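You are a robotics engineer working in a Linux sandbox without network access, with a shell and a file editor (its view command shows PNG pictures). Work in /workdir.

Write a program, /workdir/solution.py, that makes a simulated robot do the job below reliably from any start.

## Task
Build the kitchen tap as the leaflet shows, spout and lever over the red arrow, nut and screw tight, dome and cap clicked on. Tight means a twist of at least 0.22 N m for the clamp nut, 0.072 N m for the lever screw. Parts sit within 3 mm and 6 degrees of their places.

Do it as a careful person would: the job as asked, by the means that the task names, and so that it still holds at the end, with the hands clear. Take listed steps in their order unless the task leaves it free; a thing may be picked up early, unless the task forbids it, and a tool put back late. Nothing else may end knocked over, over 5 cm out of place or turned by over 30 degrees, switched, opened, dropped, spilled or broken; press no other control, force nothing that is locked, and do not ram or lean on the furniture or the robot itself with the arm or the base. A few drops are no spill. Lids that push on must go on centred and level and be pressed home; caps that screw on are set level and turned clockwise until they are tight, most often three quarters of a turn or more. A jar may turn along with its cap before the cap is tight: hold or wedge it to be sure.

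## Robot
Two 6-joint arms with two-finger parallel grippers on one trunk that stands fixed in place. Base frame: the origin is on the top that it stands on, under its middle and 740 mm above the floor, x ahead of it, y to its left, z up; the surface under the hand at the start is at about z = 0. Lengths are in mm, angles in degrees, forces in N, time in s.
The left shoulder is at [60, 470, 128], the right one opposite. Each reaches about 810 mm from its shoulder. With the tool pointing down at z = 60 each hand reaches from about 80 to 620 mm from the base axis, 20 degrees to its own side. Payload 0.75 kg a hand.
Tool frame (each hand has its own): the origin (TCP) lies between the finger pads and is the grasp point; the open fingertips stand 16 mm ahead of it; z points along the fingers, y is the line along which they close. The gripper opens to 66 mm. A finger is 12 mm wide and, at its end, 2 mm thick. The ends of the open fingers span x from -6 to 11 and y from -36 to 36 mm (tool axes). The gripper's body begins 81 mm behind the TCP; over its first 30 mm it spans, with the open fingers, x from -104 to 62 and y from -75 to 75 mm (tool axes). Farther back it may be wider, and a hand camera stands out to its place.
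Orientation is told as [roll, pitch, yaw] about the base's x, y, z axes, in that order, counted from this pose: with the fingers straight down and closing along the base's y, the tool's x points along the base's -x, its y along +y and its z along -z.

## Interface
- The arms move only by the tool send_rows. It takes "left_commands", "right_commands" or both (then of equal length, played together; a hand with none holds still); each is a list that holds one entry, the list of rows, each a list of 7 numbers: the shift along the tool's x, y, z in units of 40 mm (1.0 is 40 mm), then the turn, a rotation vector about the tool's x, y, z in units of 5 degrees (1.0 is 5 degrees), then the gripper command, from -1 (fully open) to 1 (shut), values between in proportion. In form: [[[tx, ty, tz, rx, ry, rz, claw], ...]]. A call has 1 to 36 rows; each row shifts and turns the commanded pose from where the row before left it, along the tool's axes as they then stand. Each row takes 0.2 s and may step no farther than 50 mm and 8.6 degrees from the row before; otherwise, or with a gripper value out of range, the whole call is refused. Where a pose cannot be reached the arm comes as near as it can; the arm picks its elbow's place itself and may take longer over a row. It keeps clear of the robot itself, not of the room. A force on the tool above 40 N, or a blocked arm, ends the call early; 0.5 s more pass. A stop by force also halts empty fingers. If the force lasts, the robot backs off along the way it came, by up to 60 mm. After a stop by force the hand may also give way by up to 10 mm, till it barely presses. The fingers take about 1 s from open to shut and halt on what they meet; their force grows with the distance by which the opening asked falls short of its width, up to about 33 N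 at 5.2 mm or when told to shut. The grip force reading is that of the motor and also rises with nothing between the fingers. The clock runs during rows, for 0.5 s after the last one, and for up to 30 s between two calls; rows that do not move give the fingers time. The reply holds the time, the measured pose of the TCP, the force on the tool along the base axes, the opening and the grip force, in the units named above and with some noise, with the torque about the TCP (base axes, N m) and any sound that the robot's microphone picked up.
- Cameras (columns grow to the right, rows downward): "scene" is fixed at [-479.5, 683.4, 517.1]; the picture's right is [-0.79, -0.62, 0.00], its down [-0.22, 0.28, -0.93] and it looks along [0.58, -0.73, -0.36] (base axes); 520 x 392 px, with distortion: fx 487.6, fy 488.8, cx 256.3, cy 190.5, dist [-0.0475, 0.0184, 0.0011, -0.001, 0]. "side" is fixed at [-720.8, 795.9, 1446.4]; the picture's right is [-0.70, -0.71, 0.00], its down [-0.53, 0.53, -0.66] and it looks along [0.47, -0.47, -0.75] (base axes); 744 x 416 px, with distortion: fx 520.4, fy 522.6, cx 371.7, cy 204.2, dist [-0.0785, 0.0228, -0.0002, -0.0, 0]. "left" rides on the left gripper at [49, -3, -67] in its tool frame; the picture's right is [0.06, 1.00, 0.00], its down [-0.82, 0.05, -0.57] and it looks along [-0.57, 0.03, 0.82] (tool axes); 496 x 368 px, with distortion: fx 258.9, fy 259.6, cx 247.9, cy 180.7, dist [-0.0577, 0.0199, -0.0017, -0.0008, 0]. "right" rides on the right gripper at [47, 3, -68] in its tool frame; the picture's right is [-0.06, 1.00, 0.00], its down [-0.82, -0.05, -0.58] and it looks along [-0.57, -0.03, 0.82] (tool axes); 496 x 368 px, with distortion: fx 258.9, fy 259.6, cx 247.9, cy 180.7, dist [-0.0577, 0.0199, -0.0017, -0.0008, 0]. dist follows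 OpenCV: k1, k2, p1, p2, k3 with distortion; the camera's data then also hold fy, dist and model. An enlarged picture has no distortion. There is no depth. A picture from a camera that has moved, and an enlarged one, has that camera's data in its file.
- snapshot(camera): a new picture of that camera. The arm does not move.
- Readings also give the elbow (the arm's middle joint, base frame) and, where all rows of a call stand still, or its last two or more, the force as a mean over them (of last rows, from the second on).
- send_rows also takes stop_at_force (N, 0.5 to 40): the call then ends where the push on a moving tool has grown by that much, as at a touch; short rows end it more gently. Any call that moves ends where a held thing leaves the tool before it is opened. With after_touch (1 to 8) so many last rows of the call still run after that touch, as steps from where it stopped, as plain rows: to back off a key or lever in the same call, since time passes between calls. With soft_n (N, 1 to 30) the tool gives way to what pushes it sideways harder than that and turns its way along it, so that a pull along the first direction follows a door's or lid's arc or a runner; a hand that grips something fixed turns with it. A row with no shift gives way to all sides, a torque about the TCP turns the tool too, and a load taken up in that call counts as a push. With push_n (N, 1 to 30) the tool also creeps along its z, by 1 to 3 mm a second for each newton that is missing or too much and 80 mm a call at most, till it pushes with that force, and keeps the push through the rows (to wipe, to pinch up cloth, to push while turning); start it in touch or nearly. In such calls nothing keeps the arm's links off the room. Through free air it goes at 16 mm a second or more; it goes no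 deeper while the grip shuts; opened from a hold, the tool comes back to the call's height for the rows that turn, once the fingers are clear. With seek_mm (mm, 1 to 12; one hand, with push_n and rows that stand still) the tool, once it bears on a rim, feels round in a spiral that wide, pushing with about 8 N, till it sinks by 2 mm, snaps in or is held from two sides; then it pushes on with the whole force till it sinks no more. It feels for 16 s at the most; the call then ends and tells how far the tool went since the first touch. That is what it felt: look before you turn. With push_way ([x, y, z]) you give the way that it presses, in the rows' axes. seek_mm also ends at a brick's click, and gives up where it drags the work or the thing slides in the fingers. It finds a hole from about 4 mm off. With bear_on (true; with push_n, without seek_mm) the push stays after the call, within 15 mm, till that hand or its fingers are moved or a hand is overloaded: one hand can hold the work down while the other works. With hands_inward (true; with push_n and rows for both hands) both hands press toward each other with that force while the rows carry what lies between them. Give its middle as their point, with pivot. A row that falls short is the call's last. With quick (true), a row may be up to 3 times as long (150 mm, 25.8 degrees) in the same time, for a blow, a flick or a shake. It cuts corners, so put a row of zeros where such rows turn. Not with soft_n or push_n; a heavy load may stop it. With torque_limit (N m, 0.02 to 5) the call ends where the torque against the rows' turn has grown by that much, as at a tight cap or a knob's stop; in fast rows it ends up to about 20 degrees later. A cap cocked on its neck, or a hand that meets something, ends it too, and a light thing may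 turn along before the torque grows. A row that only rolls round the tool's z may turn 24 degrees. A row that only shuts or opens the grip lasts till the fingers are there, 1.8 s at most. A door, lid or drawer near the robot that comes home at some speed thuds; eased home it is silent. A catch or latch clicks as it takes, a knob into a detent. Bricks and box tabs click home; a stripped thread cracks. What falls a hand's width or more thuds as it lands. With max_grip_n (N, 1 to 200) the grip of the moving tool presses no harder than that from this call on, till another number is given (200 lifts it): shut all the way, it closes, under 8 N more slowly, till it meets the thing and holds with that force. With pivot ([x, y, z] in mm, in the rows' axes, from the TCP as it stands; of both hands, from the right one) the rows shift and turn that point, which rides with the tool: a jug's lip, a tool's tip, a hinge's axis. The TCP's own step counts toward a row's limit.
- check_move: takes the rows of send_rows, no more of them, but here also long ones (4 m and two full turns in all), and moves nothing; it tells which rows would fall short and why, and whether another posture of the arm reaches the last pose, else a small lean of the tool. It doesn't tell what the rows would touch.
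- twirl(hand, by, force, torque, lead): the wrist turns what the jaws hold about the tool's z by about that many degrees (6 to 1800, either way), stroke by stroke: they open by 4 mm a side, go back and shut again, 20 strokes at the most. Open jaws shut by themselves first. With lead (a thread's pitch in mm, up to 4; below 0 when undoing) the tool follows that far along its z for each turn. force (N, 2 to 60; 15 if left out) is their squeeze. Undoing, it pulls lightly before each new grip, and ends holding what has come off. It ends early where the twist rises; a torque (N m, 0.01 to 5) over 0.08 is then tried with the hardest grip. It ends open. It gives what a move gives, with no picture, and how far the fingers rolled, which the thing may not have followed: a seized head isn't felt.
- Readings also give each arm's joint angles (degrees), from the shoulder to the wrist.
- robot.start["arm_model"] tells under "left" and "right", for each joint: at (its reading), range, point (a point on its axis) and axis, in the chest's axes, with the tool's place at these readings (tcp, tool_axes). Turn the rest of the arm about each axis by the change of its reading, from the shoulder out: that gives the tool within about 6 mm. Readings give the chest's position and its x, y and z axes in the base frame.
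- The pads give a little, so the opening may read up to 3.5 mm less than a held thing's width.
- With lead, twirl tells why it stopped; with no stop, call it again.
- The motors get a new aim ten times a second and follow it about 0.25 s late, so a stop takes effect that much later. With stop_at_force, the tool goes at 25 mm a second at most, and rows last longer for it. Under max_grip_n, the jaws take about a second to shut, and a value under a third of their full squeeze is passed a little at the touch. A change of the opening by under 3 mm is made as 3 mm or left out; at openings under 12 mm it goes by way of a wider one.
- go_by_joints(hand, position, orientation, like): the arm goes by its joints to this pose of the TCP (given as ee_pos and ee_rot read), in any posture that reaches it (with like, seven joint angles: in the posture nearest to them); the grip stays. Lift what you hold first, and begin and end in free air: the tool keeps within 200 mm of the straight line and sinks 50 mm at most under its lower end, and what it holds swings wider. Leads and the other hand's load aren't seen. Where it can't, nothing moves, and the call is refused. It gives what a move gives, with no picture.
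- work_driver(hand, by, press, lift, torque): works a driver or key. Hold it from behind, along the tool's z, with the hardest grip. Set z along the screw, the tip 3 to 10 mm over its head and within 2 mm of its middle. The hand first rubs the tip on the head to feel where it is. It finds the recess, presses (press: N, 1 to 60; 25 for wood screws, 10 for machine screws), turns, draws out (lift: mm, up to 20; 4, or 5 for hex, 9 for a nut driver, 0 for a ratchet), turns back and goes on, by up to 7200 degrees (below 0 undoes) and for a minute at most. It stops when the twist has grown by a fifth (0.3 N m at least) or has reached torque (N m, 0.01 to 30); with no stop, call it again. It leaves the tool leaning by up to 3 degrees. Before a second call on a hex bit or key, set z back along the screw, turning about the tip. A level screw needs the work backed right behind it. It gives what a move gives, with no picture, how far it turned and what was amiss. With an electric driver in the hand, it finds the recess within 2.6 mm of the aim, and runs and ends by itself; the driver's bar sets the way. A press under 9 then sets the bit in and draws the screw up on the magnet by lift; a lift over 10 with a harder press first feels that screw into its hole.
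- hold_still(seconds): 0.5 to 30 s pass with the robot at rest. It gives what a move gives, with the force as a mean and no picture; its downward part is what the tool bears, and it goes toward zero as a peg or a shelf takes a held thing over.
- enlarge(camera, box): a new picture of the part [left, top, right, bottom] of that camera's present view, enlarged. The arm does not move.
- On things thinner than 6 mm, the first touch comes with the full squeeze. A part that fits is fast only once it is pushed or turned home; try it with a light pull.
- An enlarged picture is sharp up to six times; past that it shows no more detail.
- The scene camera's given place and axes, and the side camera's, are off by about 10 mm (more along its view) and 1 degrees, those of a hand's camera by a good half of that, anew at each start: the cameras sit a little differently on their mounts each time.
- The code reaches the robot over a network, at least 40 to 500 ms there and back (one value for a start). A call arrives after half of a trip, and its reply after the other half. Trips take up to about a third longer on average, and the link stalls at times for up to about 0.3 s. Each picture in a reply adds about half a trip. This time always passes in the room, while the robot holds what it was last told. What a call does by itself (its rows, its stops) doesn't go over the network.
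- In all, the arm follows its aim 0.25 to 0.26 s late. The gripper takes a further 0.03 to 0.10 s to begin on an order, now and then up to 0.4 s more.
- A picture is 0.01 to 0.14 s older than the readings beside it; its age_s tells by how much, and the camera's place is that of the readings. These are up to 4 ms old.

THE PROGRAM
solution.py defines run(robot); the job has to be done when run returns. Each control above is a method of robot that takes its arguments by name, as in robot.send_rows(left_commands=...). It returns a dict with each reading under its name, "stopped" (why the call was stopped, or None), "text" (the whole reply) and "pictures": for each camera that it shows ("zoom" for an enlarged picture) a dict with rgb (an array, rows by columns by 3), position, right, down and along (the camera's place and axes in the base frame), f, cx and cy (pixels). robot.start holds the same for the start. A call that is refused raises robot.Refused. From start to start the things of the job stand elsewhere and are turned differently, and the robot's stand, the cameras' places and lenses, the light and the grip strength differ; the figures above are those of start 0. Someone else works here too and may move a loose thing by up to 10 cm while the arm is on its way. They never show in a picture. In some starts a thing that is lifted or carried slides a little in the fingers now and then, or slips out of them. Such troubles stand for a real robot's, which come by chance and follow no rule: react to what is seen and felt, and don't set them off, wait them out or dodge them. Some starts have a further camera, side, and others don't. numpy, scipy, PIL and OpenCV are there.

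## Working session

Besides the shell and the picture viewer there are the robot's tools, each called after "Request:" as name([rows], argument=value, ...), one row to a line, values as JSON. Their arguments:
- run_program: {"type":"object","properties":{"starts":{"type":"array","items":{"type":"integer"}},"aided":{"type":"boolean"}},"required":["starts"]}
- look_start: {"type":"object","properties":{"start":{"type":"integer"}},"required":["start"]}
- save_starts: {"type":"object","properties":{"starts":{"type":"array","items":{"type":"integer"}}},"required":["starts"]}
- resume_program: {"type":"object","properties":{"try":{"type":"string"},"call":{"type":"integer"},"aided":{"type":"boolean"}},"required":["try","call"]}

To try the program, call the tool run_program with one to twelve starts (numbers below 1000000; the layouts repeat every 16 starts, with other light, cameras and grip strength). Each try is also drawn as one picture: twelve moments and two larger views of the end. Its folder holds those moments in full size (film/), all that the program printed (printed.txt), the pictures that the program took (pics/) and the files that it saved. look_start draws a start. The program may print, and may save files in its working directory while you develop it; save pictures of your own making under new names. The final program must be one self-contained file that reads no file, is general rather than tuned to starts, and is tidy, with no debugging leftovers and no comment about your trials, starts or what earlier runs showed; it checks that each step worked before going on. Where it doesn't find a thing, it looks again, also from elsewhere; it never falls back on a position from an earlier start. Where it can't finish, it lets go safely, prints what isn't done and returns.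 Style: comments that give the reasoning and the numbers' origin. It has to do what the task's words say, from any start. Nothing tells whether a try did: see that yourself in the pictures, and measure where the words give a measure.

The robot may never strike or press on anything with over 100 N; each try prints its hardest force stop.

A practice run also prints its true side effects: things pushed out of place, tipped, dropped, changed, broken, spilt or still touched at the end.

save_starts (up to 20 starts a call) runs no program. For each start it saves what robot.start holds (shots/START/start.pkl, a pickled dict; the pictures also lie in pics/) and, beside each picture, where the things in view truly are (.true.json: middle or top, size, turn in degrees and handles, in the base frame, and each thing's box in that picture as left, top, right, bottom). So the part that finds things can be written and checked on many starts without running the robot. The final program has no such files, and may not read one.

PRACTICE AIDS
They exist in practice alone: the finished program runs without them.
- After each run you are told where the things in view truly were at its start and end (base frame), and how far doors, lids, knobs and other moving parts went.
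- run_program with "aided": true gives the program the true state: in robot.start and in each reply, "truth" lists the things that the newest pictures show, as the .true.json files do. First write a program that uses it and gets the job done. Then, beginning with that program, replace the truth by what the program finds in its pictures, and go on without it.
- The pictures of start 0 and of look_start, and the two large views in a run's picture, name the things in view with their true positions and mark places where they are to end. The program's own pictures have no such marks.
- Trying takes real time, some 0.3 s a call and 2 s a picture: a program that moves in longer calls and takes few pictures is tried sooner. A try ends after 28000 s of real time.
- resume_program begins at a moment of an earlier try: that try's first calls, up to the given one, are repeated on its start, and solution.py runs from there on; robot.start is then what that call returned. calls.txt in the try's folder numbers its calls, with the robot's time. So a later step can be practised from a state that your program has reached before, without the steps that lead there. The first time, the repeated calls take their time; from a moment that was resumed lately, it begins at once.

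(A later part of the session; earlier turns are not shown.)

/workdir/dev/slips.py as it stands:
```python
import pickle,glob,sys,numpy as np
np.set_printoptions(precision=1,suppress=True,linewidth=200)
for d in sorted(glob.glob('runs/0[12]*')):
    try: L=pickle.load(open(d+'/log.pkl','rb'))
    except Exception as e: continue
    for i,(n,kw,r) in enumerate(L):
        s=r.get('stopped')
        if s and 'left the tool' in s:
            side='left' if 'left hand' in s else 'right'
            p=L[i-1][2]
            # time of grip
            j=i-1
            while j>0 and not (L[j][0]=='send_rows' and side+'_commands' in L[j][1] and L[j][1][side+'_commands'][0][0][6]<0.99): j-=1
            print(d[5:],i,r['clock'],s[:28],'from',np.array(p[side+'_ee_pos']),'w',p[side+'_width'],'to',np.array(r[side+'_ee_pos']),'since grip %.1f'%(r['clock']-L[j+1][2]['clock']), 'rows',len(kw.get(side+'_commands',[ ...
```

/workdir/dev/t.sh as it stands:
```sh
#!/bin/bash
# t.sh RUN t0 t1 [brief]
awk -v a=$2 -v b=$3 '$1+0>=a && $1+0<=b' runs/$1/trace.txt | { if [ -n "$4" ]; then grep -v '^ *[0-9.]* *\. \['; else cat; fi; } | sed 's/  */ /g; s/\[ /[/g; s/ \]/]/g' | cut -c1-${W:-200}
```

```bash
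cd /workdir && export OMP_NUM_THREADS=1 && sed -i "s/r\['clock'\]-L\[j+1\]\[2\]\['clock'\]/r['clock']-L[j][2]['clock']/; s/p=L\[i-1\]\[2\]/p=next(x[2] for x in L[i-1::-1] if 'left_ee_pos' in x[2])/" dev/slips.py && python3 dev/slips.py; dev/t.sh 025_start62 540 760 1 | cut -c1-170
```

```text
014_start19 144 217.3 stopped in row 5 (left hand) from [301.5 152.2  62.1] w 49.8 to [299.8 153.6 102.1] since grip 4.1 rows 5 None
019_start19 1213 1581.4 stopped in row 21 (left hand from [279.7  15.2 183.4] w 8.0 to [286.   17.9 182.8] since grip 11.0 rows 21 None
019_start19 1256 1627.6 stopped in row 11 (left hand from [280.   14.3 184.4] w 7.6 to [274.4  12.3 184.1] since grip 5.1 rows 21 None
019_start19 1348 1743.6 stopped in row 21 (left hand from [279.7  15.  182. ] w 8.0 to [286.5  16.9 182.2] since grip 10.0 rows 21 None
019_start28 1198 1703.8 stopped in row 15 (left hand from [280.9  10.6 180.9] w 7.7 to [281.1  11.1 183.6] since grip 7.7 rows 21 None
022_start19 383 548.0 stopped in row 6 (left hand) from [148.1  45.9  51.2] w 48.3 to [147.1  50.6 145.3] since grip 6.4 rows 30 None
023_start19 461 587.7 stopped in row 1 (left hand) from [147.8  49.6  52.1] w 48.6 to [147.9  50.   56.8] since grip 5.1 rows 30 None
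023_start34 218 251.9 stopped in row 4 (left hand) from [438.5  50.8  82. ] w 50.0 to [438.2  51.4 151.7] since grip 5.6 rows 18 None
023_start34 659 786.2 stopped in row 6 (right hand from [308.1 -91.7  51.3] w 35.7 to [184.9 -35.1  56.5] since grip 5.5 rows 7 None
023_start34 1158 1336.0 stopped in row 5 (left hand) from [329.2  61.  180.9] w 7.8 to [329.3  62.2 182.9] since grip 3.9 rows 21 None
023_start34 1402 1561.2 stopped in row 20 (left hand from [329.3  60.  178.6] w 8.0 to [336.2  62.7 178.7] since grip 10.2 rows 21 None
023_start34 1480 1629.8 stopped in row 1 (left hand) from [331.2  61.8 180.7] w 7.4 to [330.1  60.7 182.8] since grip 33.3 rows 1 None
023_start42 1249 1629.9 stopped in row 1 (left hand) from [279.4  16.8 189.5] w 0.0 to [279.1  16.8 189.8] since grip 7.3 rows 1 None
023_start45 340 495.4 stopped in row 1 (right hand from [ 486.2 -242.4   82.9] w 23.7 to [ 487.2 -242.2   89.5] since grip 6.5 rows 36 None
023_start46 558 676.8 stopped in row 23 (right han from [254.7 -72.9 290.4] w 35.8 to [143.   12.3  76.7] since grip 18.9 rows 23 None
024_start53 416 700.4 stopped in row 5 (left hand) from [446.8  -1.   55.9] w 48.1 to [450.   -2.6 131. ] since grip 7.7 rows 31 None
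024_start53 858 1430.1 stopped in row 8 (left hand) from [326.8  10.5 184.8] w 7.4 to [327.3  10.9 189.8] since grip 5.7 rows 21 None
024_start53 908 1503.0 stopped in row 7 (left hand) from [326.5  11.  185.4] w 7.6 to [326.9  11.1 187.2] since grip 5.3 rows 21 None
024_start53 1000 1633.8 stopped in row 7 (left hand) from [326.5  11.3 184.3] w 7.6 to [327.1  11.7 187.2] since grip 5.3 rows 21 None
024_start53 1053 1703.9 stopped in row 18 (left hand from [326.7  10.6 180.9] w 8.0 to [326.9  10.5 186.2] since grip 8.0 rows 21 None
024_start53 1162 1874.6 stopped in row 3 (left hand) from [327.   10.4 182.5] w 8.0 to [327.3  10.9 185.2] since grip 4.1 rows 21 None
024_start53 1262 1999.9 stopped in row 1 (left hand) from [327.9  11.2 183. ] w 7.4 to [327.   11.7 185.5] since grip 25.7 rows 1 None
024_start53 1510 2368.3 stopped in row 3 (left hand) from [327.   10.3 183.8] w 7.6 to [327.3  10.6 185.6] since grip 4.2 rows 21 None
024_start53 1677 2571.6 stopped in row 1 (left hand) from [329.3  12.3 182.8] w 7.4 to [326.7  10.4 187.5] since grip 43.7 rows 1 None
024_start53 1840 2767.5 stopped in row 1 (left hand) from [328.   11.9 182.8] w 7.8 to [326.7  10.9 188.1] since grip 31.5 rows 1 None
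024_start63 859 1290.1 stopped in row 21 (left hand from [277.6   6.8 180.8] w 7.6 to [284.    9.4 180.3] since grip 9.2 rows 21 None
025_start57 863 1147.9 stopped in row 21 (left hand from [274.8  62.  182.3] w 7.8 to [280.5  64.6 182.7] since grip 10.2 rows 21 None
025_start58 926 1295.9 stopped in row 1 (left hand) from [279.7  17.5 186. ] w 7.6 to [280.2  16.2 190. ] since grip 16.5 rows 1 None
025_start58 1035 1402.2 stopped in row 1 (left hand) from [279.2  16.1 186. ] w 7.4 to [279.2  15.8 188.8] since grip 21.5 rows 1 None
025_start61 246 392.4 stopped in row 28 (left hand from [383.1 210.5  85.6] w 49.7 to [341.  102.1 223.1] since grip 10.7 rows 36 thud
025_start62 477 740.6 stopped in row 4 (left hand) from [278.4  19.5 158.2] w 46.9 to [291.6  49.1 177.6] since grip 41.5 rows 9 None
025_start69 992 1305.2 stopped in row 1 (left hand) from [326.9  11.3 183.1] w 7.6 to [326.8  11.7 185.8] since grip 12.3 rows 1 None
025_start69 1019 1335.1 stopped in row 10 (left hand from [326.9  10.8 181.3] w 7.8 to [325.9  10.8 185.9] since grip 6.3 rows 21 None
025_start69 1062 1378.1 stopped in row 1 (left hand) from [327.2  11.9 182.9] w 7.3 to [327.4  11.9 186.9] since grip 14.2 rows 1 None
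025_start69 1144 1463.0 stopped in row 1 (left hand) from [327.2  10.7 182.8] w 7.6 to [326.7  10.2 187.5] since grip 7.8 rows 1 None
025_start69 1231 1546.6 stopped in row 1 (left hand) from [327.1  11.2 182.9] w 7.6 to [326.7  11.8 185.9] since grip 12.2 rows 1 None
025_start69 1406 1717.0 stopped in row 1 (left hand) from [327.8  11.4 182.5] w 7.6 to [328.4  10.9 186.6] since grip 23.3 rows 1 None
025_start69 1481 1794.9 stopped in row 16 (left hand from [327.1  10.7 181.9] w 7.6 to [331.1  15.4 183.7] since grip 8.2 rows 21 None
025_start69 1529 1842.8 stopped in row 1 (left hand) from [328.4  11.6 182.8] w 7.6 to [327.1  12.4 186.7] since grip 26.9 rows 1 None
025_start69 1565 1878.4 stopped in row 1 (left hand) from [327.2  11.7 182.4] w 7.6 to [327.4  12.  187. ] since grip 12.2 rows 1 None
025_start69 1839 2131.9 stopped in row 1 (left hand) from [327.   11.4 182.8] w 7.3 to [326.5  10.7 185.4] since grip 9.6 rows 1 None
025_start69 1840 2133.0 stopped in row 1 (left hand) from [326.5  10.7 185.4] w 0.0 to [326.9  10.8 184.7] since grip 10.7 rows 1 None
025_start69 1890 2186.7 stopped in row 11 (left hand from [327.1  10.9 183.1] w 7.8 to [327.1  11.5 185. ] since grip 6.7 rows 21 None
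025_start69 1989 2280.3 stopped in row 1 (left hand) from [328.   11.5 182.6] w 7.6 to [327.5  11.2 185.7] since grip 22.1 rows 1 None
025_start69 2097 2380.9 stopped in row 1 (left hand) from [327.9  12.  182.8] w 7.6 to [326.8  10.5 186.3] since grip 20.2 rows 1 None
025_start69 2189 2491.2 stopped in row 1 (left hand) from [327.4  10.6 182.4] w 7.3 to [327.3  11.9 188.4] since grip 3.9 rows 1 None
025_start69 2276 2577.4 stopped in row 1 (left hand) from [327.8  11.1 182.5] w 7.3 to [328.2  10.8 191.1] since grip 17.2 rows 1 None
025_start69 2315 2615.0 stopped in row 1 (left hand) from [327.6  10.4 182.7] w 7.3 to [327.   11.4 188.1] since grip 16.3 rows 1 None
025_start69 2333 2636.2 stopped in row 5 (left hand) from [327.5   9.7 182.2] w 7.6 to [328.5  10.8 185.9] since grip 4.9 rows 21 None
025_start69 2412 2710.0 stopped in row 1 (left hand) from [327.   11.1 183.7] w 7.3 to [326.   11.1 185.7] since grip 6.2 rows 1 None
025_start69 2434 2734.0 stopped in row 4 (left hand) from [326.8  11.  182.5] w 7.6 to [326.5  11.3 186. ] since grip 3.9 rows 21 None
025_start69 2460 2760.8 stopped in row 1 (left hand) from [327.3  10.4 182.8] w 7.3 to [327.3  10.8 185.3] since grip 6.9 rows 1 None
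025_start69 2491 2791.6 stopped in row 4 (left hand) from [327.   11.2 182.8] w 7.6 to [326.4  10.9 188.6] since grip 3.9 rows 21 None
025_start76 743 923.0 stopped in row 5 (right hand from [177.7 -12.1  14.7] w 7.6 to [177.  -15.6  44.1] since grip 3.7 rows 5 None
025_start76 1031 1243.3 stopped in row 1 (left hand) from [281.5  13.  180.8] w 7.5 to [280.6  13.2 183.9] since grip 20.6 rows 1 None
025_start76 1114 1312.3 stopped in row 1 (left hand) from [281.1  13.3 180.9] w 7.6 to [279.9  12.6 183.6] since grip 11.6 rows 1 None
025_start76 1177 1365.3 stopped in row 1 (left hand) from [281.7  13.2 180.8] w 7.5 to [281.1  13.6 183.8] since grip 21.5 rows 1 None
025_start76 1278 1467.8 stopped in row 11 (right han from [ 333.3 -254.6   50.4] w 20.5 to [ 319.6 -167.1  185.5] since grip 6.7 rows 27 thud
025_start85 1202 1382.8 stopped in row 1 (left hand) from [327.2  10.5 182.8] w 7.4 to [326.5  10.5 185.9] since grip 23.3 rows 1 None
 550.6 sink 89.0 n 30 miss [-0.2 0.6 0.5] [0.4 0.2 0.1] F [4. -14. 30.]
 550.6 let_go(left,45) #377
 554.4 grip [40.] w 39.1 F [6. -9. 10.] tip [275.4 6.3 125.5]
 558.9 fit v128 cartridge Fit([271. 8.6 90.6] h91.0 l0.7 s0.72 n90)
 558.9 RESULT cartridge [-1.4 0.9 -0.4] h0.9 l0.7 ([280.0, 9.0, 124.0], 88.0, 1, [91.0, 158.0]) 
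 558.9 ===== clamp nut ([360.0, 25.0, 7.0], 52.0, 0, [0.0, 14.0]) #382
 558.9 locate(clamp nut) #382
 558.9 locate -> True
 558.9 bring(clamp nut) #382
 558.9 take(left,clamp nut,[3.5 -0. 18.3] h-0.0 l156.0) #382
 563.7 relook(left,clamp nut) #383
 563.7 BEST v129 clamp nut Fit([351.6 25.5 0.1] h7.4 l0.3 s0.95 n102) mark [351.6 25.4 14.1] true ([360.0, 25.0, 7.0], 52.0, 0, [0.0, 14.0]) [('clam', 0.95)]
 570.2 settle True 4 [0.6 -0.7 1.6] [-0.1 -0.2 0.1]
 574.1 sink 3.0 n 4 miss [-0.2 1.1 1.5] [0.1 -0.1 -0.1] F [10. -9. 10.]
 575.9 grip [0.] 200 w 47.9 F [8. -7. 11.] tip [348.7 24.3 3.1]
 577.7 fit v130 clamp nut Fit([351.8 28.9 18.3] h6.8 l1.9 s0.18 n20)
 577.7 fit v130 clamp nut Fit([352.5 29.7 23.7] h6.6 l19.5 s0.92 n96)
 577.7 hold change [-0.3 -19.9 0. 3.4 -0.1 0.1] w 48.3 true ([358.0, 29.0, 30.0], 54.0, 20, [12.0, 48.0])
 577.7 set_down(left,[140. 60. 0.] h105.0 l0.0) #395
 577.7 !! set_down the left arm cannot get there
 577.7 !! bring the left arm cannot get there
 577.7 recover() #395
 582.6 put_aside(left) #397
 582.6 set_down(left,[140. 100. 0.] h-105.0 l0.0) #397
 601.6 fit v131 clamp nut Fit([138.3 99. 53.7] h-105.1 l9.0 s0.22 n24)
 601.6 fit v131 clamp nut Fit([139.7 94.7 48.5] h-105.8 l23.3 s1.00 n30)
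 601.6 hold change [-0.2 -21.3 -0.3 2.7 -0.2 -1.5] w 47.9 true ([149.0, 98.0, 55.0], -58.0, 24, [35.0, 75.0])
 622.5 settle False 14 [0.2 -1.6 -2.9] [1.8 -0.5 0.]
 626.4 sink -1.0 n 4 miss [0.2 -1.6 -8.9] [1.8 -0.5 0.] F [0. 11. 0.]
 626.4 !! set_down the clamp nut does not get down to the bench
 626.4 !! put_aside the clamp nut does not get down to the bench
 626.4 !! recover the clamp nut does not get down to the bench
 626.4 recover() #419
 633.5 put_aside(left) #421
 633.5 set_down(left,[400. 130. 21.5] h134.2 l65.5) #421
 648.1 fit v132 clamp nut Fit([407.6 149.2 67.] h113.6 l58.1 s1.00 n32)
 648.1 hold change [0.1 -0.3 0.1 0.1 -0. 0.5] w 47.9 true ([421.0, 145.0, 71.0], -173.0, 58, [40.0, 102.0])
 655.5 settle True 4 [-0.1 0.4 -0.9] [-0.1 0.2 0.2]
 661.5 sink 20.5 n 6 miss [-2.4 3. -0.5] [0.3 0.5 0.3] F [1. 1. 9.]
 661.5 let_go(left) #434
 666.8 grip [63.] w 63.2 F [1. -1. 4.] tip [410.9 125.4 17.3]
 669.6 ===== clamp nut ([400.0, 141.0, 7.0], 172.0, 0, [0.0, 14.0]) #437
 669.6 locate(clamp nut) #437
 669.6 locate -> True
 669.6 take(left,clamp nut,[7.2 -0. 16.1] h-0.0 l133.0) #437
 673.0 relook(left,clamp nut) #438
 673.0 BEST v133 clamp nut Fit([391.7 140.3 -1.1] h126.5 l4.2 s0.95 n58) mark [392.4 141.1 12.9] true ([400.0, 141.0, 7.0], 172.0, 0, [0.0, 14.0]) [('clam', 0.12)]
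 673.0 !! relook the clamp nut has turned
 673.0 !! take the clamp nut has turned
 673.0 recover() #439
 678.9 grip [73.2] 200 w 66.0 F [10. -5. -1.] tip [421.5 168.4 51.4]
 681.4 ===== clamp nut ([400.0, 141.0, 7.0], 172.0, 0, [0.0, 14.0]) #442
 681.4 locate(clamp nut) #442
 681.4 locate -> True
 681.4 take(left,clamp nut,[-0.5 0.9 18.8] h-60.0 l180.0) #442
 685.4 relook(left,clamp nut) #443
 685.4 BEST v134 clamp nut Fit([391.7 141.8 -0.] h156.7 l0.4 s0.94 n119) mark [391.8 141.8 14.] true ([400.0, 141.0, 7.0], 172.0, 0, [0.0, 14.0]) [('clam', 0.94)]
 694.2 settle True 4 [0.2 0.8 -1.6] [-0.3 0.3 0.3]
 699.1 sink 3.5 n 5 miss [-1. 6.2 0.6] [0.3 0.3 0.4] F [1. -1. 2.]
 700.8 grip [0.] 200 w 47.9 F [0. 1. 2.] tip [392.7 134.8 2.4]
 703.5 fit v135 clamp nut Fit([392.4 158.1 22.] h155.2 l8.7 s0.99 n107)
 703.5 hold change [-6.1 -1.9 -0.2 0.6 -1.2 0.5] w 47.9 true ([402.0, 158.0, 29.0], 170.0, 9, [17.0, 41.0])
 703.5 put_on(clamp nut) #456
 709.0 fit v136 clamp nut Fit([285.4 65.1 203.2] h149.3 l15.0 s0.94 n101)
 709.0 hold change [0. 0.2 0.1 -0.4 0.5 0.] w 47.9 true ([294.0, 67.0, 210.0], 164.0, 15, [197.0, 223.0])
 719.8 settle False 5 [2.4 -3.4 8.] [0. 0.1 0.2]
 719.8 fit v137 clamp nut Fit([269.7 13.6 158.2] h149.9 l0.0 s0.85 n92)
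 719.8 hold change [-0. -0.1 -0. -0.1 -0.2 0.2] w 47.9 true ([278.0, 14.0, 166.0], 165.0, 0, [159.0, 173.0])
 728.3 sink 131.0 n 8 miss [0.7 7.3 1.] [-0.6 -0.3 0.4] F [-4. 8. -2.]
 732.2 sink 119.0 n 4 miss [-0. 8.3 -10.7] [-0.3 -0.2 0.4] F [1. -1. 11.]
 740.6 >> send_rows stopped in row 4 (left hand): the held thing left the tool; the commanded pose is now the measured one
 745.4 !! put_on the clamp nut is not in the fingers
 745.4 recover() #479
 748.2 grip [10.] 200 w 9.9 F [-1. 3. -3.] tip [276.9 9.3 202.2]
 750.8 ===== clamp nut ([284.0, 10.0, 135.0], -69.0, 24, [116.0, 153.0]) #482
 750.8 locate(clamp nut) #482
 754.0 search(.,.,.,(0,50.00)) #488
```

```bash
cd /workdir && dev/t.sh 025_start62 669 733 | cut -c1-170; cat dev/jq.py; export OMP_NUM_THREADS=1; python3 dev/jq.py 025_start62 666 702
```

```text
 669.6 ===== clamp nut ([400.0, 141.0, 7.0], 172.0, 0, [0.0, 14.0]) #437
 669.6 locate(clamp nut) #437
 669.6 locate -> True
 669.6 take(left,clamp nut,[7.2 -0. 16.1] h-0.0 l133.0) #437
 673.0 relook(left,clamp nut) #438
 673.0 BEST v133 clamp nut Fit([391.7 140.3 -1.1] h126.5 l4.2 s0.95 n58) mark [392.4 141.1 12.9] true ([400.0, 141.0, 7.0], 172.0, 0, [0.0, 14.0]) [('clam', 0.12)]
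 673.0 !! relook the clamp nut has turned
 673.0 !! take the clamp nut has turned
 673.0 recover() #439
 678.9 grip [73.2] 200 w 66.0 F [10. -5. -1.] tip [421.5 168.4 51.4]
 681.4 ===== clamp nut ([400.0, 141.0, 7.0], 172.0, 0, [0.0, 14.0]) #442
 681.4 locate(clamp nut) #442
 681.4 locate -> True
 681.4 take(left,clamp nut,[-0.5 0.9 18.8] h-60.0 l180.0) #442
 685.4 relook(left,clamp nut) #443
 685.4 BEST v134 clamp nut Fit([391.7 141.8 -0.] h156.7 l0.4 s0.94 n119) mark [391.8 141.8 14.] true ([400.0, 141.0, 7.0], 172.0, 0, [0.0, 14.0]) [('clam', 0.94)]
 690.0 . [-6.2 -12.1 -29.3] [14.5 -4.5 1.2] got [-1.3 -20.1 -17.6] at [397.9 139.5 37.1] F [-6. 6. -0.] M [0.09 0.14 -0.01] w 62.9
 692.0 . [-5.2 4. -15.2] [4.8 3.3 -1.9] got [-3.8 2.1 -13.5] at [394.1 141.5 23.6] F [-6. 5. -0.] M [-0.11 -0.1 0.03] w 62.9
 693.2 . [-1.5 1.6 -3.] [0.4 1.4 -0.6] got [-1.8 0.6 -3.] at [392.3 142.2 20.6] F [-5. 5. -1.] M [-0.07 -0.14 -0.03] w 62.9
 694.2 . [-0.5 1.3 -1.3] [-0. 0.8 -0.1] got [-1.1 1.5 -2.] at [391.3 143.7 18.6] F [-6. 5. -0.] M [-0.11 -0.14 0.] w 62.9
 694.2 settle True 4 [0.2 0.8 -1.6] [-0.3 0.3 0.3]
 695.1 . [0. 0.3 -5.] [-0.1 0.1 0.1] got [-0.1 -1.4 -3.7] at [391.2 142.2 15.] F [-2. 2. 1.] M [0.14 0.06 0.01] w 62.9
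 696.1 . [0. 0.6 -5.] [-0. 0. 0.1] got [1.2 -1.4 -3.6] at [392.4 140.8 11.4] F [-1. 1. 2.] M [0.14 0.1 0.] w 62.9
 697.1 . [-0.4 0.6 -5.] [0.1 0.1 0.1] got [1.1 -1.3 -4.7] at [393.5 139.5 6.7] F [0. -1. 2.] M [0.14 0.08 -0.03] w 62.9
 698.1 . [-0.6 0.6 -3.5] [0.1 0.1 0.1] got [-0.4 -1.3 -2.5] at [393.1 138.3 4.2] F [2. -0. 2.] M [0.16 0.09 0.01] w 62.9
 699.1 . [-0.6 0.6 -1.] [0.1 0.1 0.1] got [-0.6 0. -1.3] at [392.5 138.3 2.9] F [1. -1. 2.] M [-0.03 0.03 -0.01] w 62.9
 699.1 sink 3.5 n 5 miss [-1. 6.2 0.6] [0.3 0.3 0.4] F [1. -1. 2.]
 700.8 grip [0.] 200 w 47.9 F [0. 1. 2.] tip [392.7 134.8 2.4]
 703.5 fit v135 clamp nut Fit([392.4 158.1 22.] h155.2 l8.7 s0.99 n107)
 703.5 hold change [-6.1 -1.9 -0.2 0.6 -1.2 0.5] w 47.9 true ([402.0, 158.0, 29.0], 170.0, 9, [17.0, 41.0])
 703.5 put_on(clamp nut) #456
 709.0 fit v136 clamp nut Fit([285.4 65.1 203.2] h149.3 l15.0 s0.94 n101)
 709.0 hold change [0. 0.2 0.1 -0.4 0.5 0.] w 47.9 true ([294.0, 67.0, 210.0], 164.0, 15, [197.0, 223.0])
 713.2 . [-10.8 -44.1 -28.8] [11.3 -3.8 1.] got [-26.1 -41.5 -13.3] at [259.3 23.6 189.9] F [-3. 8. -4.] M [-0.17 -0.03 0.] w 47.9
 715.8 . [10.1 -10.9 -18.2] [4.9 2.8 -3.1] got [2.8 -7.4 -24.3] at [262.2 16.2 165.7] F [-4. 8. -3.] M [-0.1 -0.08 0.05] w 47.9
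 717.4 . [5.4 -3.4 0.] [0.6 0.8 -0.4] got [2.6 -0.7 -3.7] at [264.7 15.5 162.] F [-5. 9. -4.] M [-0.13 -0.11 0.02] w 47.9
 718.5 . [4. -3. 0.] [0. 0.4 -0.2] got [2.7 -0.6 -2.7] at [267.5 14.9 159.2] F [-4. 8. -4.] M [-0.08 -0.11 0.02] w 47.9
 719.8 . [2.5 -2.7 0.] [0. 0.1 0.1] got [2. -1.4 -1.2] at [269.5 13.4 158.] F [-5. 9. -3.] M [-0.12 -0.07 0.04] w 47.9
 719.8 settle False 5 [2.4 -3.4 8.] [0. 0.1 0.2]
 719.8 fit v137 clamp nut Fit([269.7 13.6 158.2] h149.9 l0.0 s0.85 n92)
 719.8 hold change [-0. -0.1 -0. -0.1 -0.2 0.2] w 47.9 true ([278.0, 14.0, 166.0], 165.0, 0, [159.0, 173.0])
 721.3 . [0.6 -0.6 -4.] [-0. 0. 0.1] got [0.5 -0.9 -3.4] at [270.2 12.7 154.8] F [-4. 9. -3.] M [0.13 -0.01 0.02] w 47.9
 722.3 . [0.6 -0.6 -4.] [-0.1 -0.1 0.1] got [0.7 -1.6 -2.7] at [270.9 11. 152.1] F [-3. 5. -2.] M [0.15 0.02 -0.02] w 47.9
 723.3 . [0.4 -0.4 -4.] [-0.1 -0.1 0.] got [0.5 -2. -3.5] at [271.5 9.1 148.6] F [-2. 5. -0.] M [0.19 0.04 -0.02] w 47.9
 724.3 . [0.1 0.4 -4.] [-0.1 -0.1 0.1] got [0.6 -1. -3.] at [272. 8.1 145.7] F [-3. 6. -1.] M [0.16 0.05 -0.01] w 47.9
 725.4 . [0. 0.6 -4.] [-0.1 -0.1 0.1] got [0.5 -2.3 -3.] at [272.5 5.8 142.6] F [-1. 4. 0.] M [0.14 0.02 0.] w 47.9
 726.3 . [-0.2 0.6 -4.] [-0. -0. 0.1] got [1.2 -2.5 -0.7] at [273.7 3.3 141.9] F [1. -1. 3.] M [0.14 0.02 -0.01] w 47.9
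 727.3 . [-0.6 0.6 -4.] [0.1 0. 0.] got [-0.9 -0.6 -5.] at [272.8 2.7 136.9] F [0. -2. 3.] M [0.2 0.03 -0.06] w 47.9
 728.3 . [-0.3 0.6 -4.] [0.1 0. 0.1] got [-1.5 0. -7.] at [271.3 2.7 130.] F [-4. 8. -2.] M [-0.13 -0.04 -0.01] w 47.9
 728.3 sink 131.0 n 8 miss [0.7 7.3 1.] [-0.6 -0.3 0.4] F [-4. 8. -2.]
 729.3 . [0.2 0.6 -1.5] [-0.2 -0.1 0.1] got [-0. -0. -0.2] at [271.3 2.7 129.8] F [-2. 4. 2.] M [0.14 0.07 -0.02] w 47.9
 730.2 . [0.2 0.6 -1.5] [-0.2 -0.1 0.1] got [0.1 -0. -0.] at [271.4 2.7 129.8] F [-2. 5. 2.] M [0.14 0.09 -0.02] w 47.9
 731.2 . [0.2 0.6 -1.5] [-0.2 -0.1 0.1] got [0.1 -0.1 -0.1] at [271.5 2.6 129.7] F [-1. 5. 3.] M [0.18 0.1 -0.03] w 47.9
 732.2 . [0.1 0.6 -1.5] [-0.2 -0.1 0.1] got [0.5 -0.9 0.] at [272. 1.7 129.7] F [1. -1. 11.] M [0.39 0.15 -0.01] w 47.9
 732.2 sink 119.0 n 4 miss [-0. 8.3 -10.7] [-0.3 -0.2 0.4] F [1. -1. 11.]
"""jq.py RUN t0 t1: left arm's shoulder/elbow/wrist aim and reading per call"""
from ol import *
run='/workdir/runs/'+sys.argv[1]
S=pickle.load(open(run+'/state.pkl','rb')); L=pickle.load(open(run+'/log.pkl','rb'))
for c,p in L[0][2]['pictures'].items(): p['rgb']=np.zeros((368,496,3))
rb=Dummy(); rb.start=L[0][2]; a=Arm(rb,'left'); a.set_errors(S['errors']['left'])
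f=lambda v,n=2:' '.join(f'{x:.{n}f}' for x in v)
for i,(name,kw,r) in enumerate(L):
    if name=='send_rows' and float(sys.argv[2])<=r['clock']<=float(sys.argv[3]):
        a.read(r); aim=S['snaps'][i+1]['left'][0]; rows=kw['left_commands'][0]
        print(f"{r['clock']:.1f} n{len(rows)} aim {f(aim[[1,2,4]])} q {f(a.q[[1,2,4]])} tip {f(apply(a.tool,TIP*Z)-S['stand'][:3,3],1)} F {f(a.force,0)} w {a.width}")
666.8 n3 aim 32.06 79.55 64.27 q 29.34 87.39 55.85 tip 139.0 115.4 17.3 F 1 -1 4 w 63.2
669.6 n10 aim 23.56 83.86 62.50 q 24.96 92.15 59.07 tip 140.8 136.3 50.2 F -0 -0 -3 w 63.2
673.0 n12 aim 43.93 47.39 101.73 q 36.12 62.91 89.89 tip 144.6 136.7 80.6 F 2 -1 3 w 63.2
677.5 n15 aim 35.52 62.91 89.89 q 35.88 71.75 83.69 tip 149.7 158.9 50.8 F 9 -5 -0 w 63.2
678.9 n3 aim 35.52 62.91 89.89 q 35.77 71.92 83.54 tip 149.5 158.3 51.4 F 10 -5 -1 w 66.0
681.4 n9 aim 30.69 66.91 90.48 q 34.21 74.76 87.66 tip 156.3 186.2 75.2 F -1 1 -4 w 66.0
685.4 n15 aim 24.06 84.83 66.00 q 21.50 93.30 59.00 tip 127.6 146.0 55.9 F 2 -0 2 w 62.9
690.0 n16 aim 29.40 80.02 67.69 q 24.01 90.97 55.45 tip 126.6 125.8 37.6 F -6 6 -0 w 62.9
692.0 n6 aim 33.12 76.71 72.99 q 27.45 87.84 60.01 tip 122.7 127.8 23.7 F -6 5 -0 w 62.9
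693.2 n2 aim 33.80 76.15 74.12 q 28.22 87.14 61.20 tip 120.9 128.5 20.6 F -5 5 -1 w 62.9
694.2 n1 aim 34.06 75.98 74.59 q 28.74 86.65 62.20 tip 119.8 130.0 18.6 F -6 5 -0 w 62.9
695.1 n1 aim 34.44 76.37 73.81 q 29.20 86.63 61.73 tip 119.7 128.5 15.0 F -2 2 1 w 62.9
696.1 n1 aim 34.80 76.81 73.02 q 29.64 86.62 61.02 tip 120.9 127.1 11.4 F -1 1 2 w 62.9
697.1 n1 aim 35.17 77.23 72.32 q 30.24 86.57 60.32 tip 121.9 125.8 6.7 F 0 -1 2 w 62.9
698.1 n1 aim 35.42 77.54 71.89 q 30.48 86.71 59.81 tip 121.6 124.6 4.2 F 2 -0 2 w 62.9
699.1 n1 aim 35.48 77.65 71.90 q 30.60 86.76 59.78 tip 120.9 124.6 2.9 F 1 -1 2 w 62.9
700.8 n3 aim 35.48 77.65 71.90 q 30.65 86.77 59.79 tip 120.7 124.7 2.4 F 0 1 2 w 47.9
```

```bash
cd /workdir && export OMP_NUM_THREADS=1; python3 dev/jq.py 025_start62 575 662 | cut -c1-130; grep -n "joints allow" -r runs/00[2-9]*/printed.txt runs/*/trace.txt | head -5 | cut -c1-400
```

```text
575.9 n3 aim 53.84 46.03 90.53 q 54.54 45.98 90.69 tip 76.8 14.2 3.1 F 8 -7 11 w 47.9
577.7 n5 aim 50.04 42.40 95.76 q 53.04 44.43 94.71 tip 74.2 18.9 26.6 F -1 1 -8 w 48.3
580.4 n6 aim 52.44 44.43 94.71 q 53.05 45.07 94.37 tip 73.5 20.1 23.5 F 4 -3 3 w 47.9
582.6 n6 aim 48.95 38.22 102.19 q 51.20 40.58 101.15 tip 71.5 24.3 66.1 F -1 1 -4 w 47.9
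592.0 n36 aim 48.95 38.22 102.19 q 30.69 45.44 116.40 tip -43.6 52.9 221.6 F 6 -12 4 w 47.9
600.0 n36 aim 48.95 38.22 102.19 q 31.83 69.63 115.46 tip -130.4 96.8 135.7 F -0 -2 2 w 47.9
601.6 n4 aim 37.70 75.02 104.50 q 37.95 75.15 104.46 tip -130.0 92.4 54.7 F 0 -1 2 w 47.9
606.6 n18 aim 53.73 62.17 119.64 q 53.87 63.36 119.02 tip -130.5 97.7 19.9 F -0 10 1 w 47.9
608.0 n3 aim 56.09 59.66 122.09 q 56.19 61.15 121.29 tip -130.7 96.7 16.5 F -1 10 2 w 47.9
609.2 n2 aim 57.19 58.35 123.29 q 56.21 61.10 121.31 tip -130.7 96.6 16.5 F -1 11 1 w 47.9
610.5 n2 aim 58.27 57.06 124.49 q 56.21 61.10 121.31 tip -130.7 96.6 16.5 F -0 10 1 w 47.9
611.7 n2 aim 59.35 55.78 125.69 q 56.21 61.10 121.31 tip -130.7 96.6 16.5 F -1 12 0 w 47.9
612.9 n2 aim 60.43 54.49 126.89 q 56.21 61.10 121.31 tip -130.7 96.6 16.5 F -0 11 1 w 47.9
614.1 n2 aim 61.51 53.21 128.08 q 56.21 61.10 121.31 tip -130.7 96.6 16.5 F -0 11 1 w 47.9
615.3 n2 aim 62.60 51.92 129.28 q 56.21 61.10 121.31 tip -130.7 96.6 16.5 F 1 10 2 w 47.9
616.5 n2 aim 63.68 50.64 130.48 q 56.21 61.10 121.31 tip -130.7 96.6 16.5 F 0 9 1 w 47.9
617.7 n2 aim 64.76 49.35 131.68 q 56.21 61.10 121.31 tip -130.7 96.6 16.5 F -1 10 2 w 47.9
618.9 n2 aim 65.84 48.07 132.87 q 56.21 61.10 121.31 tip -130.7 96.6 16.5 F -1 11 2 w 47.9
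620.0 n2 aim 66.93 46.78 134.07 q 56.21 61.10 121.31 tip -130.7 96.6 16.5 F -1 11 1 w 47.9
621.3 n2 aim 68.01 45.49 135.27 q 56.21 61.10 121.31 tip -130.7 96.6 16.5 F 0 10 2 w 47.9
622.5 n2 aim 69.09 44.21 136.47 q 56.21 61.10 121.31 tip -130.7 96.6 16.5 F 0 10 0 w 47.9
623.5 n1 aim 69.68 43.66 136.74 q 56.21 61.10 121.31 tip -130.7 96.6 16.5 F -0 10 0 w 47.9
624.4 n1 aim 70.27 43.10 137.02 q 56.21 61.10 121.31 tip -130.7 96.6 16.5 F -0 10 1 w 47.9
625.4 n1 aim 70.87 42.55 137.29 q 56.21 61.10 121.31 tip -130.7 96.6 16.5 F 0 10 2 w 47.9
626.4 n1 aim 71.46 42.00 137.57 q 56.21 61.10 121.31 tip -130.7 96.6 16.5 F 0 11 0 w 47.9
630.9 n18 aim 55.61 61.10 121.31 q 44.21 76.42 106.49 tip -125.7 113.5 19.5 F 0 -9 -4 w 47.9
633.5 n9 aim 37.09 74.84 112.68 q 24.72 91.23 96.96 tip -117.0 140.9 77.2 F -0 -4 -4 w 47.9
645.5 n36 aim 37.09 74.84 112.68 q 14.81 74.56 85.04 tip 125.2 163.7 195.7 F -6 4 -3 w 47.9
648.1 n9 aim 27.75 76.57 70.56 q 23.53 86.77 61.57 tip 142.1 131.9 67.4 F 1 -1 3 w 47.9
651.7 n12 aim 34.09 71.20 73.25 q 27.48 83.56 60.50 tip 137.8 110.6 44.9 F -5 5 -2 w 47.9
653.5 n5 aim 37.55 68.09 77.30 q 30.84 80.44 64.36 tip 134.7 110.4 31.2 F -5 7 -1 w 47.9
654.5 n1 aim 38.09 67.66 77.96 q 31.41 80.15 64.69 tip 133.6 110.3 27.7 F -5 6 -1 w 47.9
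655.5 n1 aim 38.31 67.38 78.45 q 31.87 79.62 65.49 tip 134.7 112.5 26.3 F -6 6 -1 w 47.9
656.6 n1 aim 38.46 67.53 78.16 q 32.04 79.50 65.65 tip 134.5 112.6 25.4 F -2 3 0 w 47.9
657.6 n1 aim 38.57 67.75 77.79 q 32.20 79.55 65.44 tip 134.6 112.4 23.8 F -4 3 1 w 47.9
658.6 n1 aim 38.66 67.99 77.41 q 32.36 79.56 64.96 tip 135.8 111.6 22.4 F -1 1 1 w 47.9
659.5 n1 aim 38.71 68.32 77.08 q 32.44 79.52 64.72 tip 136.4 110.7 22.0 F 0 0 2 w 47.9
660.5 n1 aim 38.78 68.61 76.82 q 32.67 79.49 64.41 tip 136.9 110.1 20.1 F 1 -0 3 w 47.9
661.5 n1 aim 38.78 68.79 76.78 q 32.66 79.55 64.27 tip 137.1 109.9 19.9 F 1 1 9 w 47.9
runs/002_start15/printed.txt:25:left joints allow a turn about the tool's z of: [230.0, -110.0]
```

```bash
cd /workdir && export OMP_NUM_THREADS=1; cat dev/tw2.py; python3 dev/tw2.py 025 | cut -c1-900
```

```text
"""per stroke: fingers' roll, screw's true advance (mod 360), grip force"""
import sys,re,glob,pickle,numpy as np
for run in sorted(glob.glob('/workdir/runs/'+sys.argv[1]+'*')):
    on=False; out=[]; last=None; q=None; rolled=0; kind=''; q0=None
    L=pickle.load(open(run+'/log.pkl','rb')); g=np.percentile([r['left_grasp_force'] for _,_,r in L if 'left_width' in r and 6<r['left_width']<10] or [0],80)
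    for l in open(run+'/trace.txt'):
        if 'tighten(screw' in l: on=True
        if not on: continue
        m=re.search(r'roll\]? (\S+) q6 (\S+) tw (\S+)',l)
        if m and float(m[1])>0:
            if float(m[1])>5: rolled+=float(m[1])-140-float(m[2]); kind='R'
            else: rolled+=1.5; kind='p'
        if 'pull_tight ->' in l: kind='p'+l.split()[-1].lstrip('0')+':'
        if 'left the tool' in l: kind+='!'
        m=re.search(r'(?:pic \d+|RESULT screw .*?) \(\[.*?\], (\S+),',l)
        if m:
            y=float(m[1])
            if last is not None and rolled: a=(last-y+40)%360-40; out.append(f'{kind}{rolled:.0f}>{a:.0f}')
            last=y; rolled=0
        if '===== cap' in l: break
    print(run[-11:],f'G{g:.0f}',' '.join(out))
025_start52 G33 R307>301 R306>304 R306>308 R307>312 R306>305 R307>295 R307>302 R306>300 R107>37 p.11:60>15 p.09:60>5 p.10:60>5
025_start55 G33 R304>267 R304>301 R304>304 R304>304 R304>304 R304>299 R218>217 p:24>21 R303>298 R150>114 p.10:60>10 p.10:58>6 p.09:51>4
025_start57 G30 R306>305 R306>298 R306>306 R306>314 R306>309 R306>306 R306>300 R307>8 p.07:60>19 p.07:60>5 p.08:60>5 p.07:60>4 p.09:60>5
025_start58 G30 R305>305 R306>304 R305>303 R305>307 R306>305 R306>298 R305>307 R126>33 p.05:22>2 R36>0 p.09:54>5 p.06:32>1 p.09:60>5 p.07:60>5
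025_start61 G0 
025_start62 G0 
025_start69 G30 R308>304 R307>304 R307>306 R307>304 R307>307 R306>294 R306>307 R110>33 p2>0 p.09:60>6 p.05:16>1 R134>0 p.04:20>2 p2>0 R88>0 p.05:9>1 R33>0 p.11:42>5 p.05:16>1 R79>1 p2>0 p.08:60>9 p.07:34>3 p.05:51>2 R230>1 p.09:42>2 p.07:16>2 p.09:60>3 p.06:24>1 p.08:60>2 p.06:57>2 p.06:60>1 p:24>0 p2>0 R146>0 p.08:60>2 p.08:33>1 p.06:56>3 p.05:30>1 R72>-1 R72>0 p.02:3>0 R76>0 p.06:26>0 p.03:24>1 R59>0 p.09:60>0 p:8>0 R47>0 p:12>0 R50>0 p.06:60>0 p.09:60>1 p.07:60>1
025_start70 G29 R306>301 R306>305 R306>305 R306>305 R306>305 R306>306 R306>310 R68>24 p.10:60>6 p.12:42>7
025_start76 G27 R304>305 R303>304 R304>303 R304>299 R304>303 R304>304 R303>303 R50>37 p.07:60>8 p.07:60>5 p.08:36>2 p.09:60>11 p.03:18>0 R7>0 p.06:38>3 p.10:60>6
025_start85 G33 R303>303 R304>304 R304>302 R304>302 R304>303 R303>300 R303>299 R303>77 R54>1 p.10:60>6 p.09:60>4 p.09:60>4 p.07:42>3 p.05:12>3 R61>1 p.07:60>6 p.06:54>4
```

```bash
cd /workdir && W=150 dev/t.sh 025_start69 1255 1400 1; W=170 dev/t.sh 025_start76 1467 1610 1 | grep -E 'RESULT|BEST|=====|hold|press|sink'
```

```text
1285.0 pull_tight -> 0.09
1286.4 grip [24.6] 200 w 24.6 F [-3. 5. -6.] tip [330.9 15.8 167.3]
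1287.7 roll -60.0 q6 167.7 tw 0.016 tip [-0.8 1.8 167.1] F [3. -5. 2.] w 24.6
1287.7 straddle(screw,[330.1 14.6 178.6] h-69.8 l180.0) #974
1292.9 poise 162.8 n 6 miss [0.2 0. -0.7] [-0.5 -0.1 -0.] F [6. -10. 2.]
1292.9 pic 175 ([330.0, 10.0, 157.0], 24.0, 0, [148.0, 166.0])
1294.8 grip [0.] 200 w 7.8 F [3. -5. 1.] tip [330.7 14.7 163.4]
1294.8 pull_tight(0.07) #982
1305.2 >> send_rows stopped in row 1 (left hand): the held thing left the tool; the commanded pose is now the measured one
1305.2 pull_tight -> 0.05
1306.6 grip [24.6] 200 w 25.1 F [2. -4. 2.] tip [331.2 15.8 163.7]
1309.0 roll -15.6 q6 167.5 tw -0.019 tip [-1. 3.2 186.4] F [-2. 2. -5.] w 25.1
1309.0 straddle(screw,[330.1 14.6 178.6] h-69.8 l180.0) #996
1316.3 settle False 6 [-0.6 -0.1 2.] [-0.3 -0.2 -0.]
1319.8 sink 168.8 n 4 miss [0.1 0.1 1.] [-0.9 -0.4 0.] F [3. -4. 4.]
1328.8 poise 162.8 n 10 miss [0.4 0.1 0.7] [-1.1 -0.5 0.1] F [8. -13. 4.]
1328.8 pic 176 ([330.0, 10.0, 157.0], 23.0, 0, [148.0, 166.0])
1330.9 grip [0.] 25 w 7.8 F [3. -5. 1.] tip [330.5 15.3 162.1]
1335.1 >> send_rows stopped in row 10 (left hand): the held thing left the tool; the commanded pose is now the measured one
1335.1 roll 308.2 q6 33.8 tw -0.027 tip [-0.7 1.2 166.7] F [-5. 9. -6.] w 0.0
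1336.8 grip [24.6] 200 w 25.1 F [3. -4. 2.] tip [330. 14.2 163.7]
1340.2 roll -134.4 q6 167.5 tw -0.034 tip [-1.7 1.8 185.3] F [8. -13. 5.] w 25.1
1340.2 straddle(screw,[330.1 14.6 178.6] h-69.8 l180.0) #1023
1346.9 settle True 5 [-0.4 0.4 -1.9] [-0. 0. -0.]
1351.4 sink 168.8 n 5 miss [-0.5 0.6 0.1] [-0.6 -0.4 -0.1] F [2. -3. 4.]
1363.9 poise 162.8 n 14 miss [0.4 -0.5 0.] [-1.1 -0.8 -0.1] F [-1. 2. -4.]
1363.9 pic 177 ([330.0, 10.0, 157.0], 23.0, 0, [148.0, 166.0])
1366.0 grip [0.] 200 w 7.8 F [1. -3. -1.] tip [330.2 15.4 162.6]
1366.0 pull_tight(0.07) #1050
1378.1 >> send_rows stopped in row 1 (left hand): the held thing left the tool; the commanded pose is now the measured one
1378.1 pull_tight -> 0.04
1379.7 grip [24.6] 200 w 25.1 F [-2. 4. -2.] tip [330.8 16.1 167.8]
1382.0 roll -19.3 q6 167.7 tw -0.018 tip [-0.7 4.5 191.1] F [6. -10. 4.] w 25.1
1382.0 straddle(screw,[330.1 14.6 178.6] h-69.8 l180.0) #1066
1389.3 settle False 6 [0.4 0.7 0.3] [-0.1 -0.1 -0.1]
1391.0 sink 168.8 n 2 miss [0.1 0.3 0.1] [-0.7 -0.4 0.2] F [2. -3. 1.]
1471.5 ===== cap ([319.0, -296.0, 5.0], -119.0, 180, [0.0, 11.0]) #1282
1475.5 BEST v200 cap Fit([316.4 -297.6 0.2] h-0.0 l0.0 s1.00 n32) mark [316.4 -297.6 8.7] true ([319.0, -296.0, 5.0], -119.0, 180, [0.0, 11.0]) [('cap', 1.0)]
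1479.4 BEST v201 cap Fit([316.6 -298.4 2.4] h4.8 l0.4 s0.95 n52) mark [316.6 -298.5 10.9] true ([319.0, -296.0, 5.0], -119.0, 180, [0.0, 11.0]) [('cap', 0.95)]
1485.5 sink 5.4 n 3 miss [-0.4 -0.6 0.5] [-0.2 -0.2 -0.] F [0. 1. 3.]
1488.3 hold change [-0.1 0.3 -0. 0.1 1.1 -2.4] w 20.6 true ([318.0, -296.0, 42.0], -119.0, 179, [36.0, 47.0])
1494.5 hold change [0.2 0.3 0. -0.1 -0.3 -0.6] w 20.6 true ([144.0, 24.0, 67.0], -134.0, 177, [61.0, 73.0])
1501.5 sink -1.0 n 5 miss [0.1 -0.3 -2.2] [-0. 0. 0.] F [-1. -6. 8.]
1517.1 BEST v204 cap Fit([140.7 20.6 1.6] h-16.5 l0.1 s0.91 n50) mark [140.6 20.6 10.1] true ([141.0, 21.0, 5.0], -134.0, 180, [0.0, 11.0]) [('cap', 0.91)]
1524.9 sink 4.6 n 3 miss [0.9 0.8 0.5] [0.3 0. 0.1] F [-0. -2. 2.]
1528.0 hold change [-0.9 0.9 -0. 0.1 0.3 0.8] w 20.4 true ([140.0, 24.0, 36.0], -134.0, 179, [30.0, 41.0])
1532.0 hold change [-0. 0.2 -0. 0.5 0.1 -0.3] w 20.4 true ([276.0, 15.0, 208.0], -149.0, 177, [202.0, 214.0])
1536.0 hold change [0.7 -0.5 -0. -0.7 0.2 -0.4] w 20.4 true ([280.0, 11.0, 178.0], -149.0, 179, [172.0, 183.0])
1539.9 sink 161.0 n 5 miss [0.7 -0.2 -6.4] [-0.4 -0.1 0.] F [1. -4. 7.]
1539.9 sink 167.0 n 0 miss [0.7 -0.2 -0.4] [-0.4 -0.1 0.] F [1. -4. 7.]
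1540.7 sink 160.0 n 1 miss [0.5 0.1 -7.4] [-0.2 -0.2 0.] F [1. -4. 14.]
1540.7 press([4.3 0.4 17.9],31) #1341
1554.8 RESULT cap [0.4 0.5 5.1] h0.0 l0.2 ([279.0, 11.0, 171.0], -149.0, 180, [166.0, 176.0]) 
1566.3 sink 170.5 n 8 miss [-1.4 2.1 -3.6] [0.3 0.4 -0.] F [6. -11. 15.]
1566.3 press([3.7 0. 15.8],34) #1364
1577.6 RESULT cap [0.6 0.8 4.6] h0.0 l0.1 ([279.0, 12.0, 171.0], -148.0, 180, [166.0, 176.0]) 
1588.3 sink 170.5 n 6 miss [-0.3 2.3 -4.3] [-0.3 -0.3 -0.] F [6. -10. 14.]
1588.3 press([3.7 0. 15.8],34) #1383
1601.5 RESULT cap [1.9 0.1 4.1] h-0.0 l0.4 ([278.0, 12.0, 171.0], -148.0, 180, [166.0, 176.0]) 
```

```bash
cd /workdir && W=110 dev/t.sh 025_start69 1294 1305.5 | cut -d' ' -f2,6- ; W=110 dev/t.sh 025_start69 1366 1378.2 | cut -d' ' -f2,6-;  grep -n 'pull_tight' runs/025_start69/trace.txt | head -4;  W=110 dev/t.sh 025_start69 1258 1285.2 | cut -d' ' -f2,6- | awk 'NR%2'
```

```text
grip 7.8 F [3. -5. 1.] tip [330.7 14.7 163.4]
pull_tight(0.07)
. 167.2 tw 0.093 tip [0.2 1.2 163.4] F [1. -0. 1.] w 7.8
. 165.6 tw 0.091 tip [0.2 1.2 163.4] F [4. -6. -0.] w 7.6
. 164.1 tw 0.048 tip [0.2 1.2 163.4] F [8. -14. 4.] w 7.6
. 162.6 tw 0.102 tip [0.2 1.4 163.4] F [-1. 4. -0.] w 7.6
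. 161.1 tw 0.112 tip [0.2 1.5 163.4] F [-1. 3. 0.] w 7.6
. 159.6 tw 0.102 tip [0.2 1.5 163.4] F [-1. 4. -0.] w 7.6
. 158.1 tw 0.031 tip [0.1 1.8 163.5] F [-3. 7. -10.] w 7.6
. 156.6 tw 0.09 tip [0.1 1.9 163.6] F [-3. 7. -10.] w 7.6
. 154.9 tw 0.04 tip [0.2 2. 163.7] F [-3. 8. -10.] w 7.6
. 153.5 tw 0.01 tip [0.2 2. 163.8] F [-1. 7. -7.] w 7.6
>> row 1 (left hand): the held thing left the tool; the commanded pose is now the 
. 152.1 tw -0.047 tip [0.1 2.3 166.5] F [-5. 8. -5.] w 0.0
pull_tight
grip 7.8 F [1. -3. -1.] tip [330.2 15.4 162.6]
pull_tight(0.07)
. 167.1 tw 0.09 tip [-0.2 1.9 162.6] F [-3. 5. -7.] w 7.8
. 165.9 tw 0.091 tip [-0.2 1.9 162.6] F [-3. 4. -6.] w 7.8
. 164.3 tw 0.069 tip [-0.2 2. 162.8] F [-1. 1. -4.] w 7.6
. 162.7 tw 0.093 tip [-0.1 2. 162.8] F [-1. 1. -1.] w 7.6
. 161.1 tw 0.072 tip [-0.2 2.2 162.9] F [-5. 10. -12.] w 7.6
. 159.8 tw 0.06 tip [-0.2 2.3 163.1] F [-6. 11. -15.] w 7.6
. 158.2 tw 0.034 tip [0.1 2.4 163.4] F [2. -3. -0.] w 7.6
. 156.7 tw 0.072 tip [0.1 2.5 163.4] F [-1. 6. -3.] w 7.6
. 155.1 tw 0.03 tip [0.1 2.7 163.5] F [-4. 9. -12.] w 7.6
. 153.6 tw 0.062 tip [0.2 2.7 163.5] F [-0. 4. -2.] w 7.6
. 151.9 tw 0.062 tip [0.3 2.8 163.6] F [-6. 10. -13.] w 7.6
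. 150.7 tw 0.061 tip [0.3 2.8 163.7] F [-5. 10. -11.] w 7.3
>> row 1 (left hand): the held thing left the tool; the commanded pose is now the 
. 148.8 tw -0.036 tip [0.6 2.6 167.7] F [-6. 8. -5.] w 0.0
pull_tight
479: 742.6   pull_tight(0.22) #539
491: 752.2   pull_tight -> 0.37
497: 764.0   pull_tight(0.22) #562
510: 774.9   pull_tight -> 0.34
. 152.1 tw 0.068 tip [0.6 1.8 163.] F [2. -1. -0.] w 7.3
. 149.3 tw 0.119 tip [0.7 1.9 163.] F [3. -2. 0.] w 7.6
. 146.5 tw 0.158 tip [0.6 1.9 163.1] F [2. -3. 0.] w 7.6
. 143.4 tw 0.109 tip [0.8 2. 163.1] F [3. -2. 0.] w 7.6
. 140.4 tw 0.15 tip [0.9 2. 163.1] F [3. -2. -0.] w 7.6
. 137.4 tw 0.129 tip [0.9 2.1 163.1] F [3. -3. 0.] w 7.3
. 134.3 tw 0.124 tip [1.1 2.1 163.1] F [7. -9. 2.] w 7.3
. 131.2 tw 0.083 tip [1.3 2.1 163.] F [8. -8. 2.] w 7.3
. 128.4 tw 0.095 tip [1.4 2.2 163.] F [8. -9. 2.] w 7.3
. 125.4 tw 0.086 tip [1.6 2.2 163.] F [8. -9. 3.] w 7.3
. 122.3 tw 0.075 tip [1.7 2.2 163.] F [7. -10. 2.] w 7.3
. 119.2 tw 0.025 tip [1.8 2.1 163.] F [7. -9. 2.] w 7.3
. 116.3 tw -0.006 tip [1.8 2.2 163.1] F [-2. 6. -13.] w 7.6
. 113.2 tw 0.0 tip [1.9 2.1 163.3] F [-3. 6. -10.] w 7.6
. 110.2 tw 0.089 tip [2.1 2. 163.3] F [0. 2. -5.] w 7.6
pull_tight
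```

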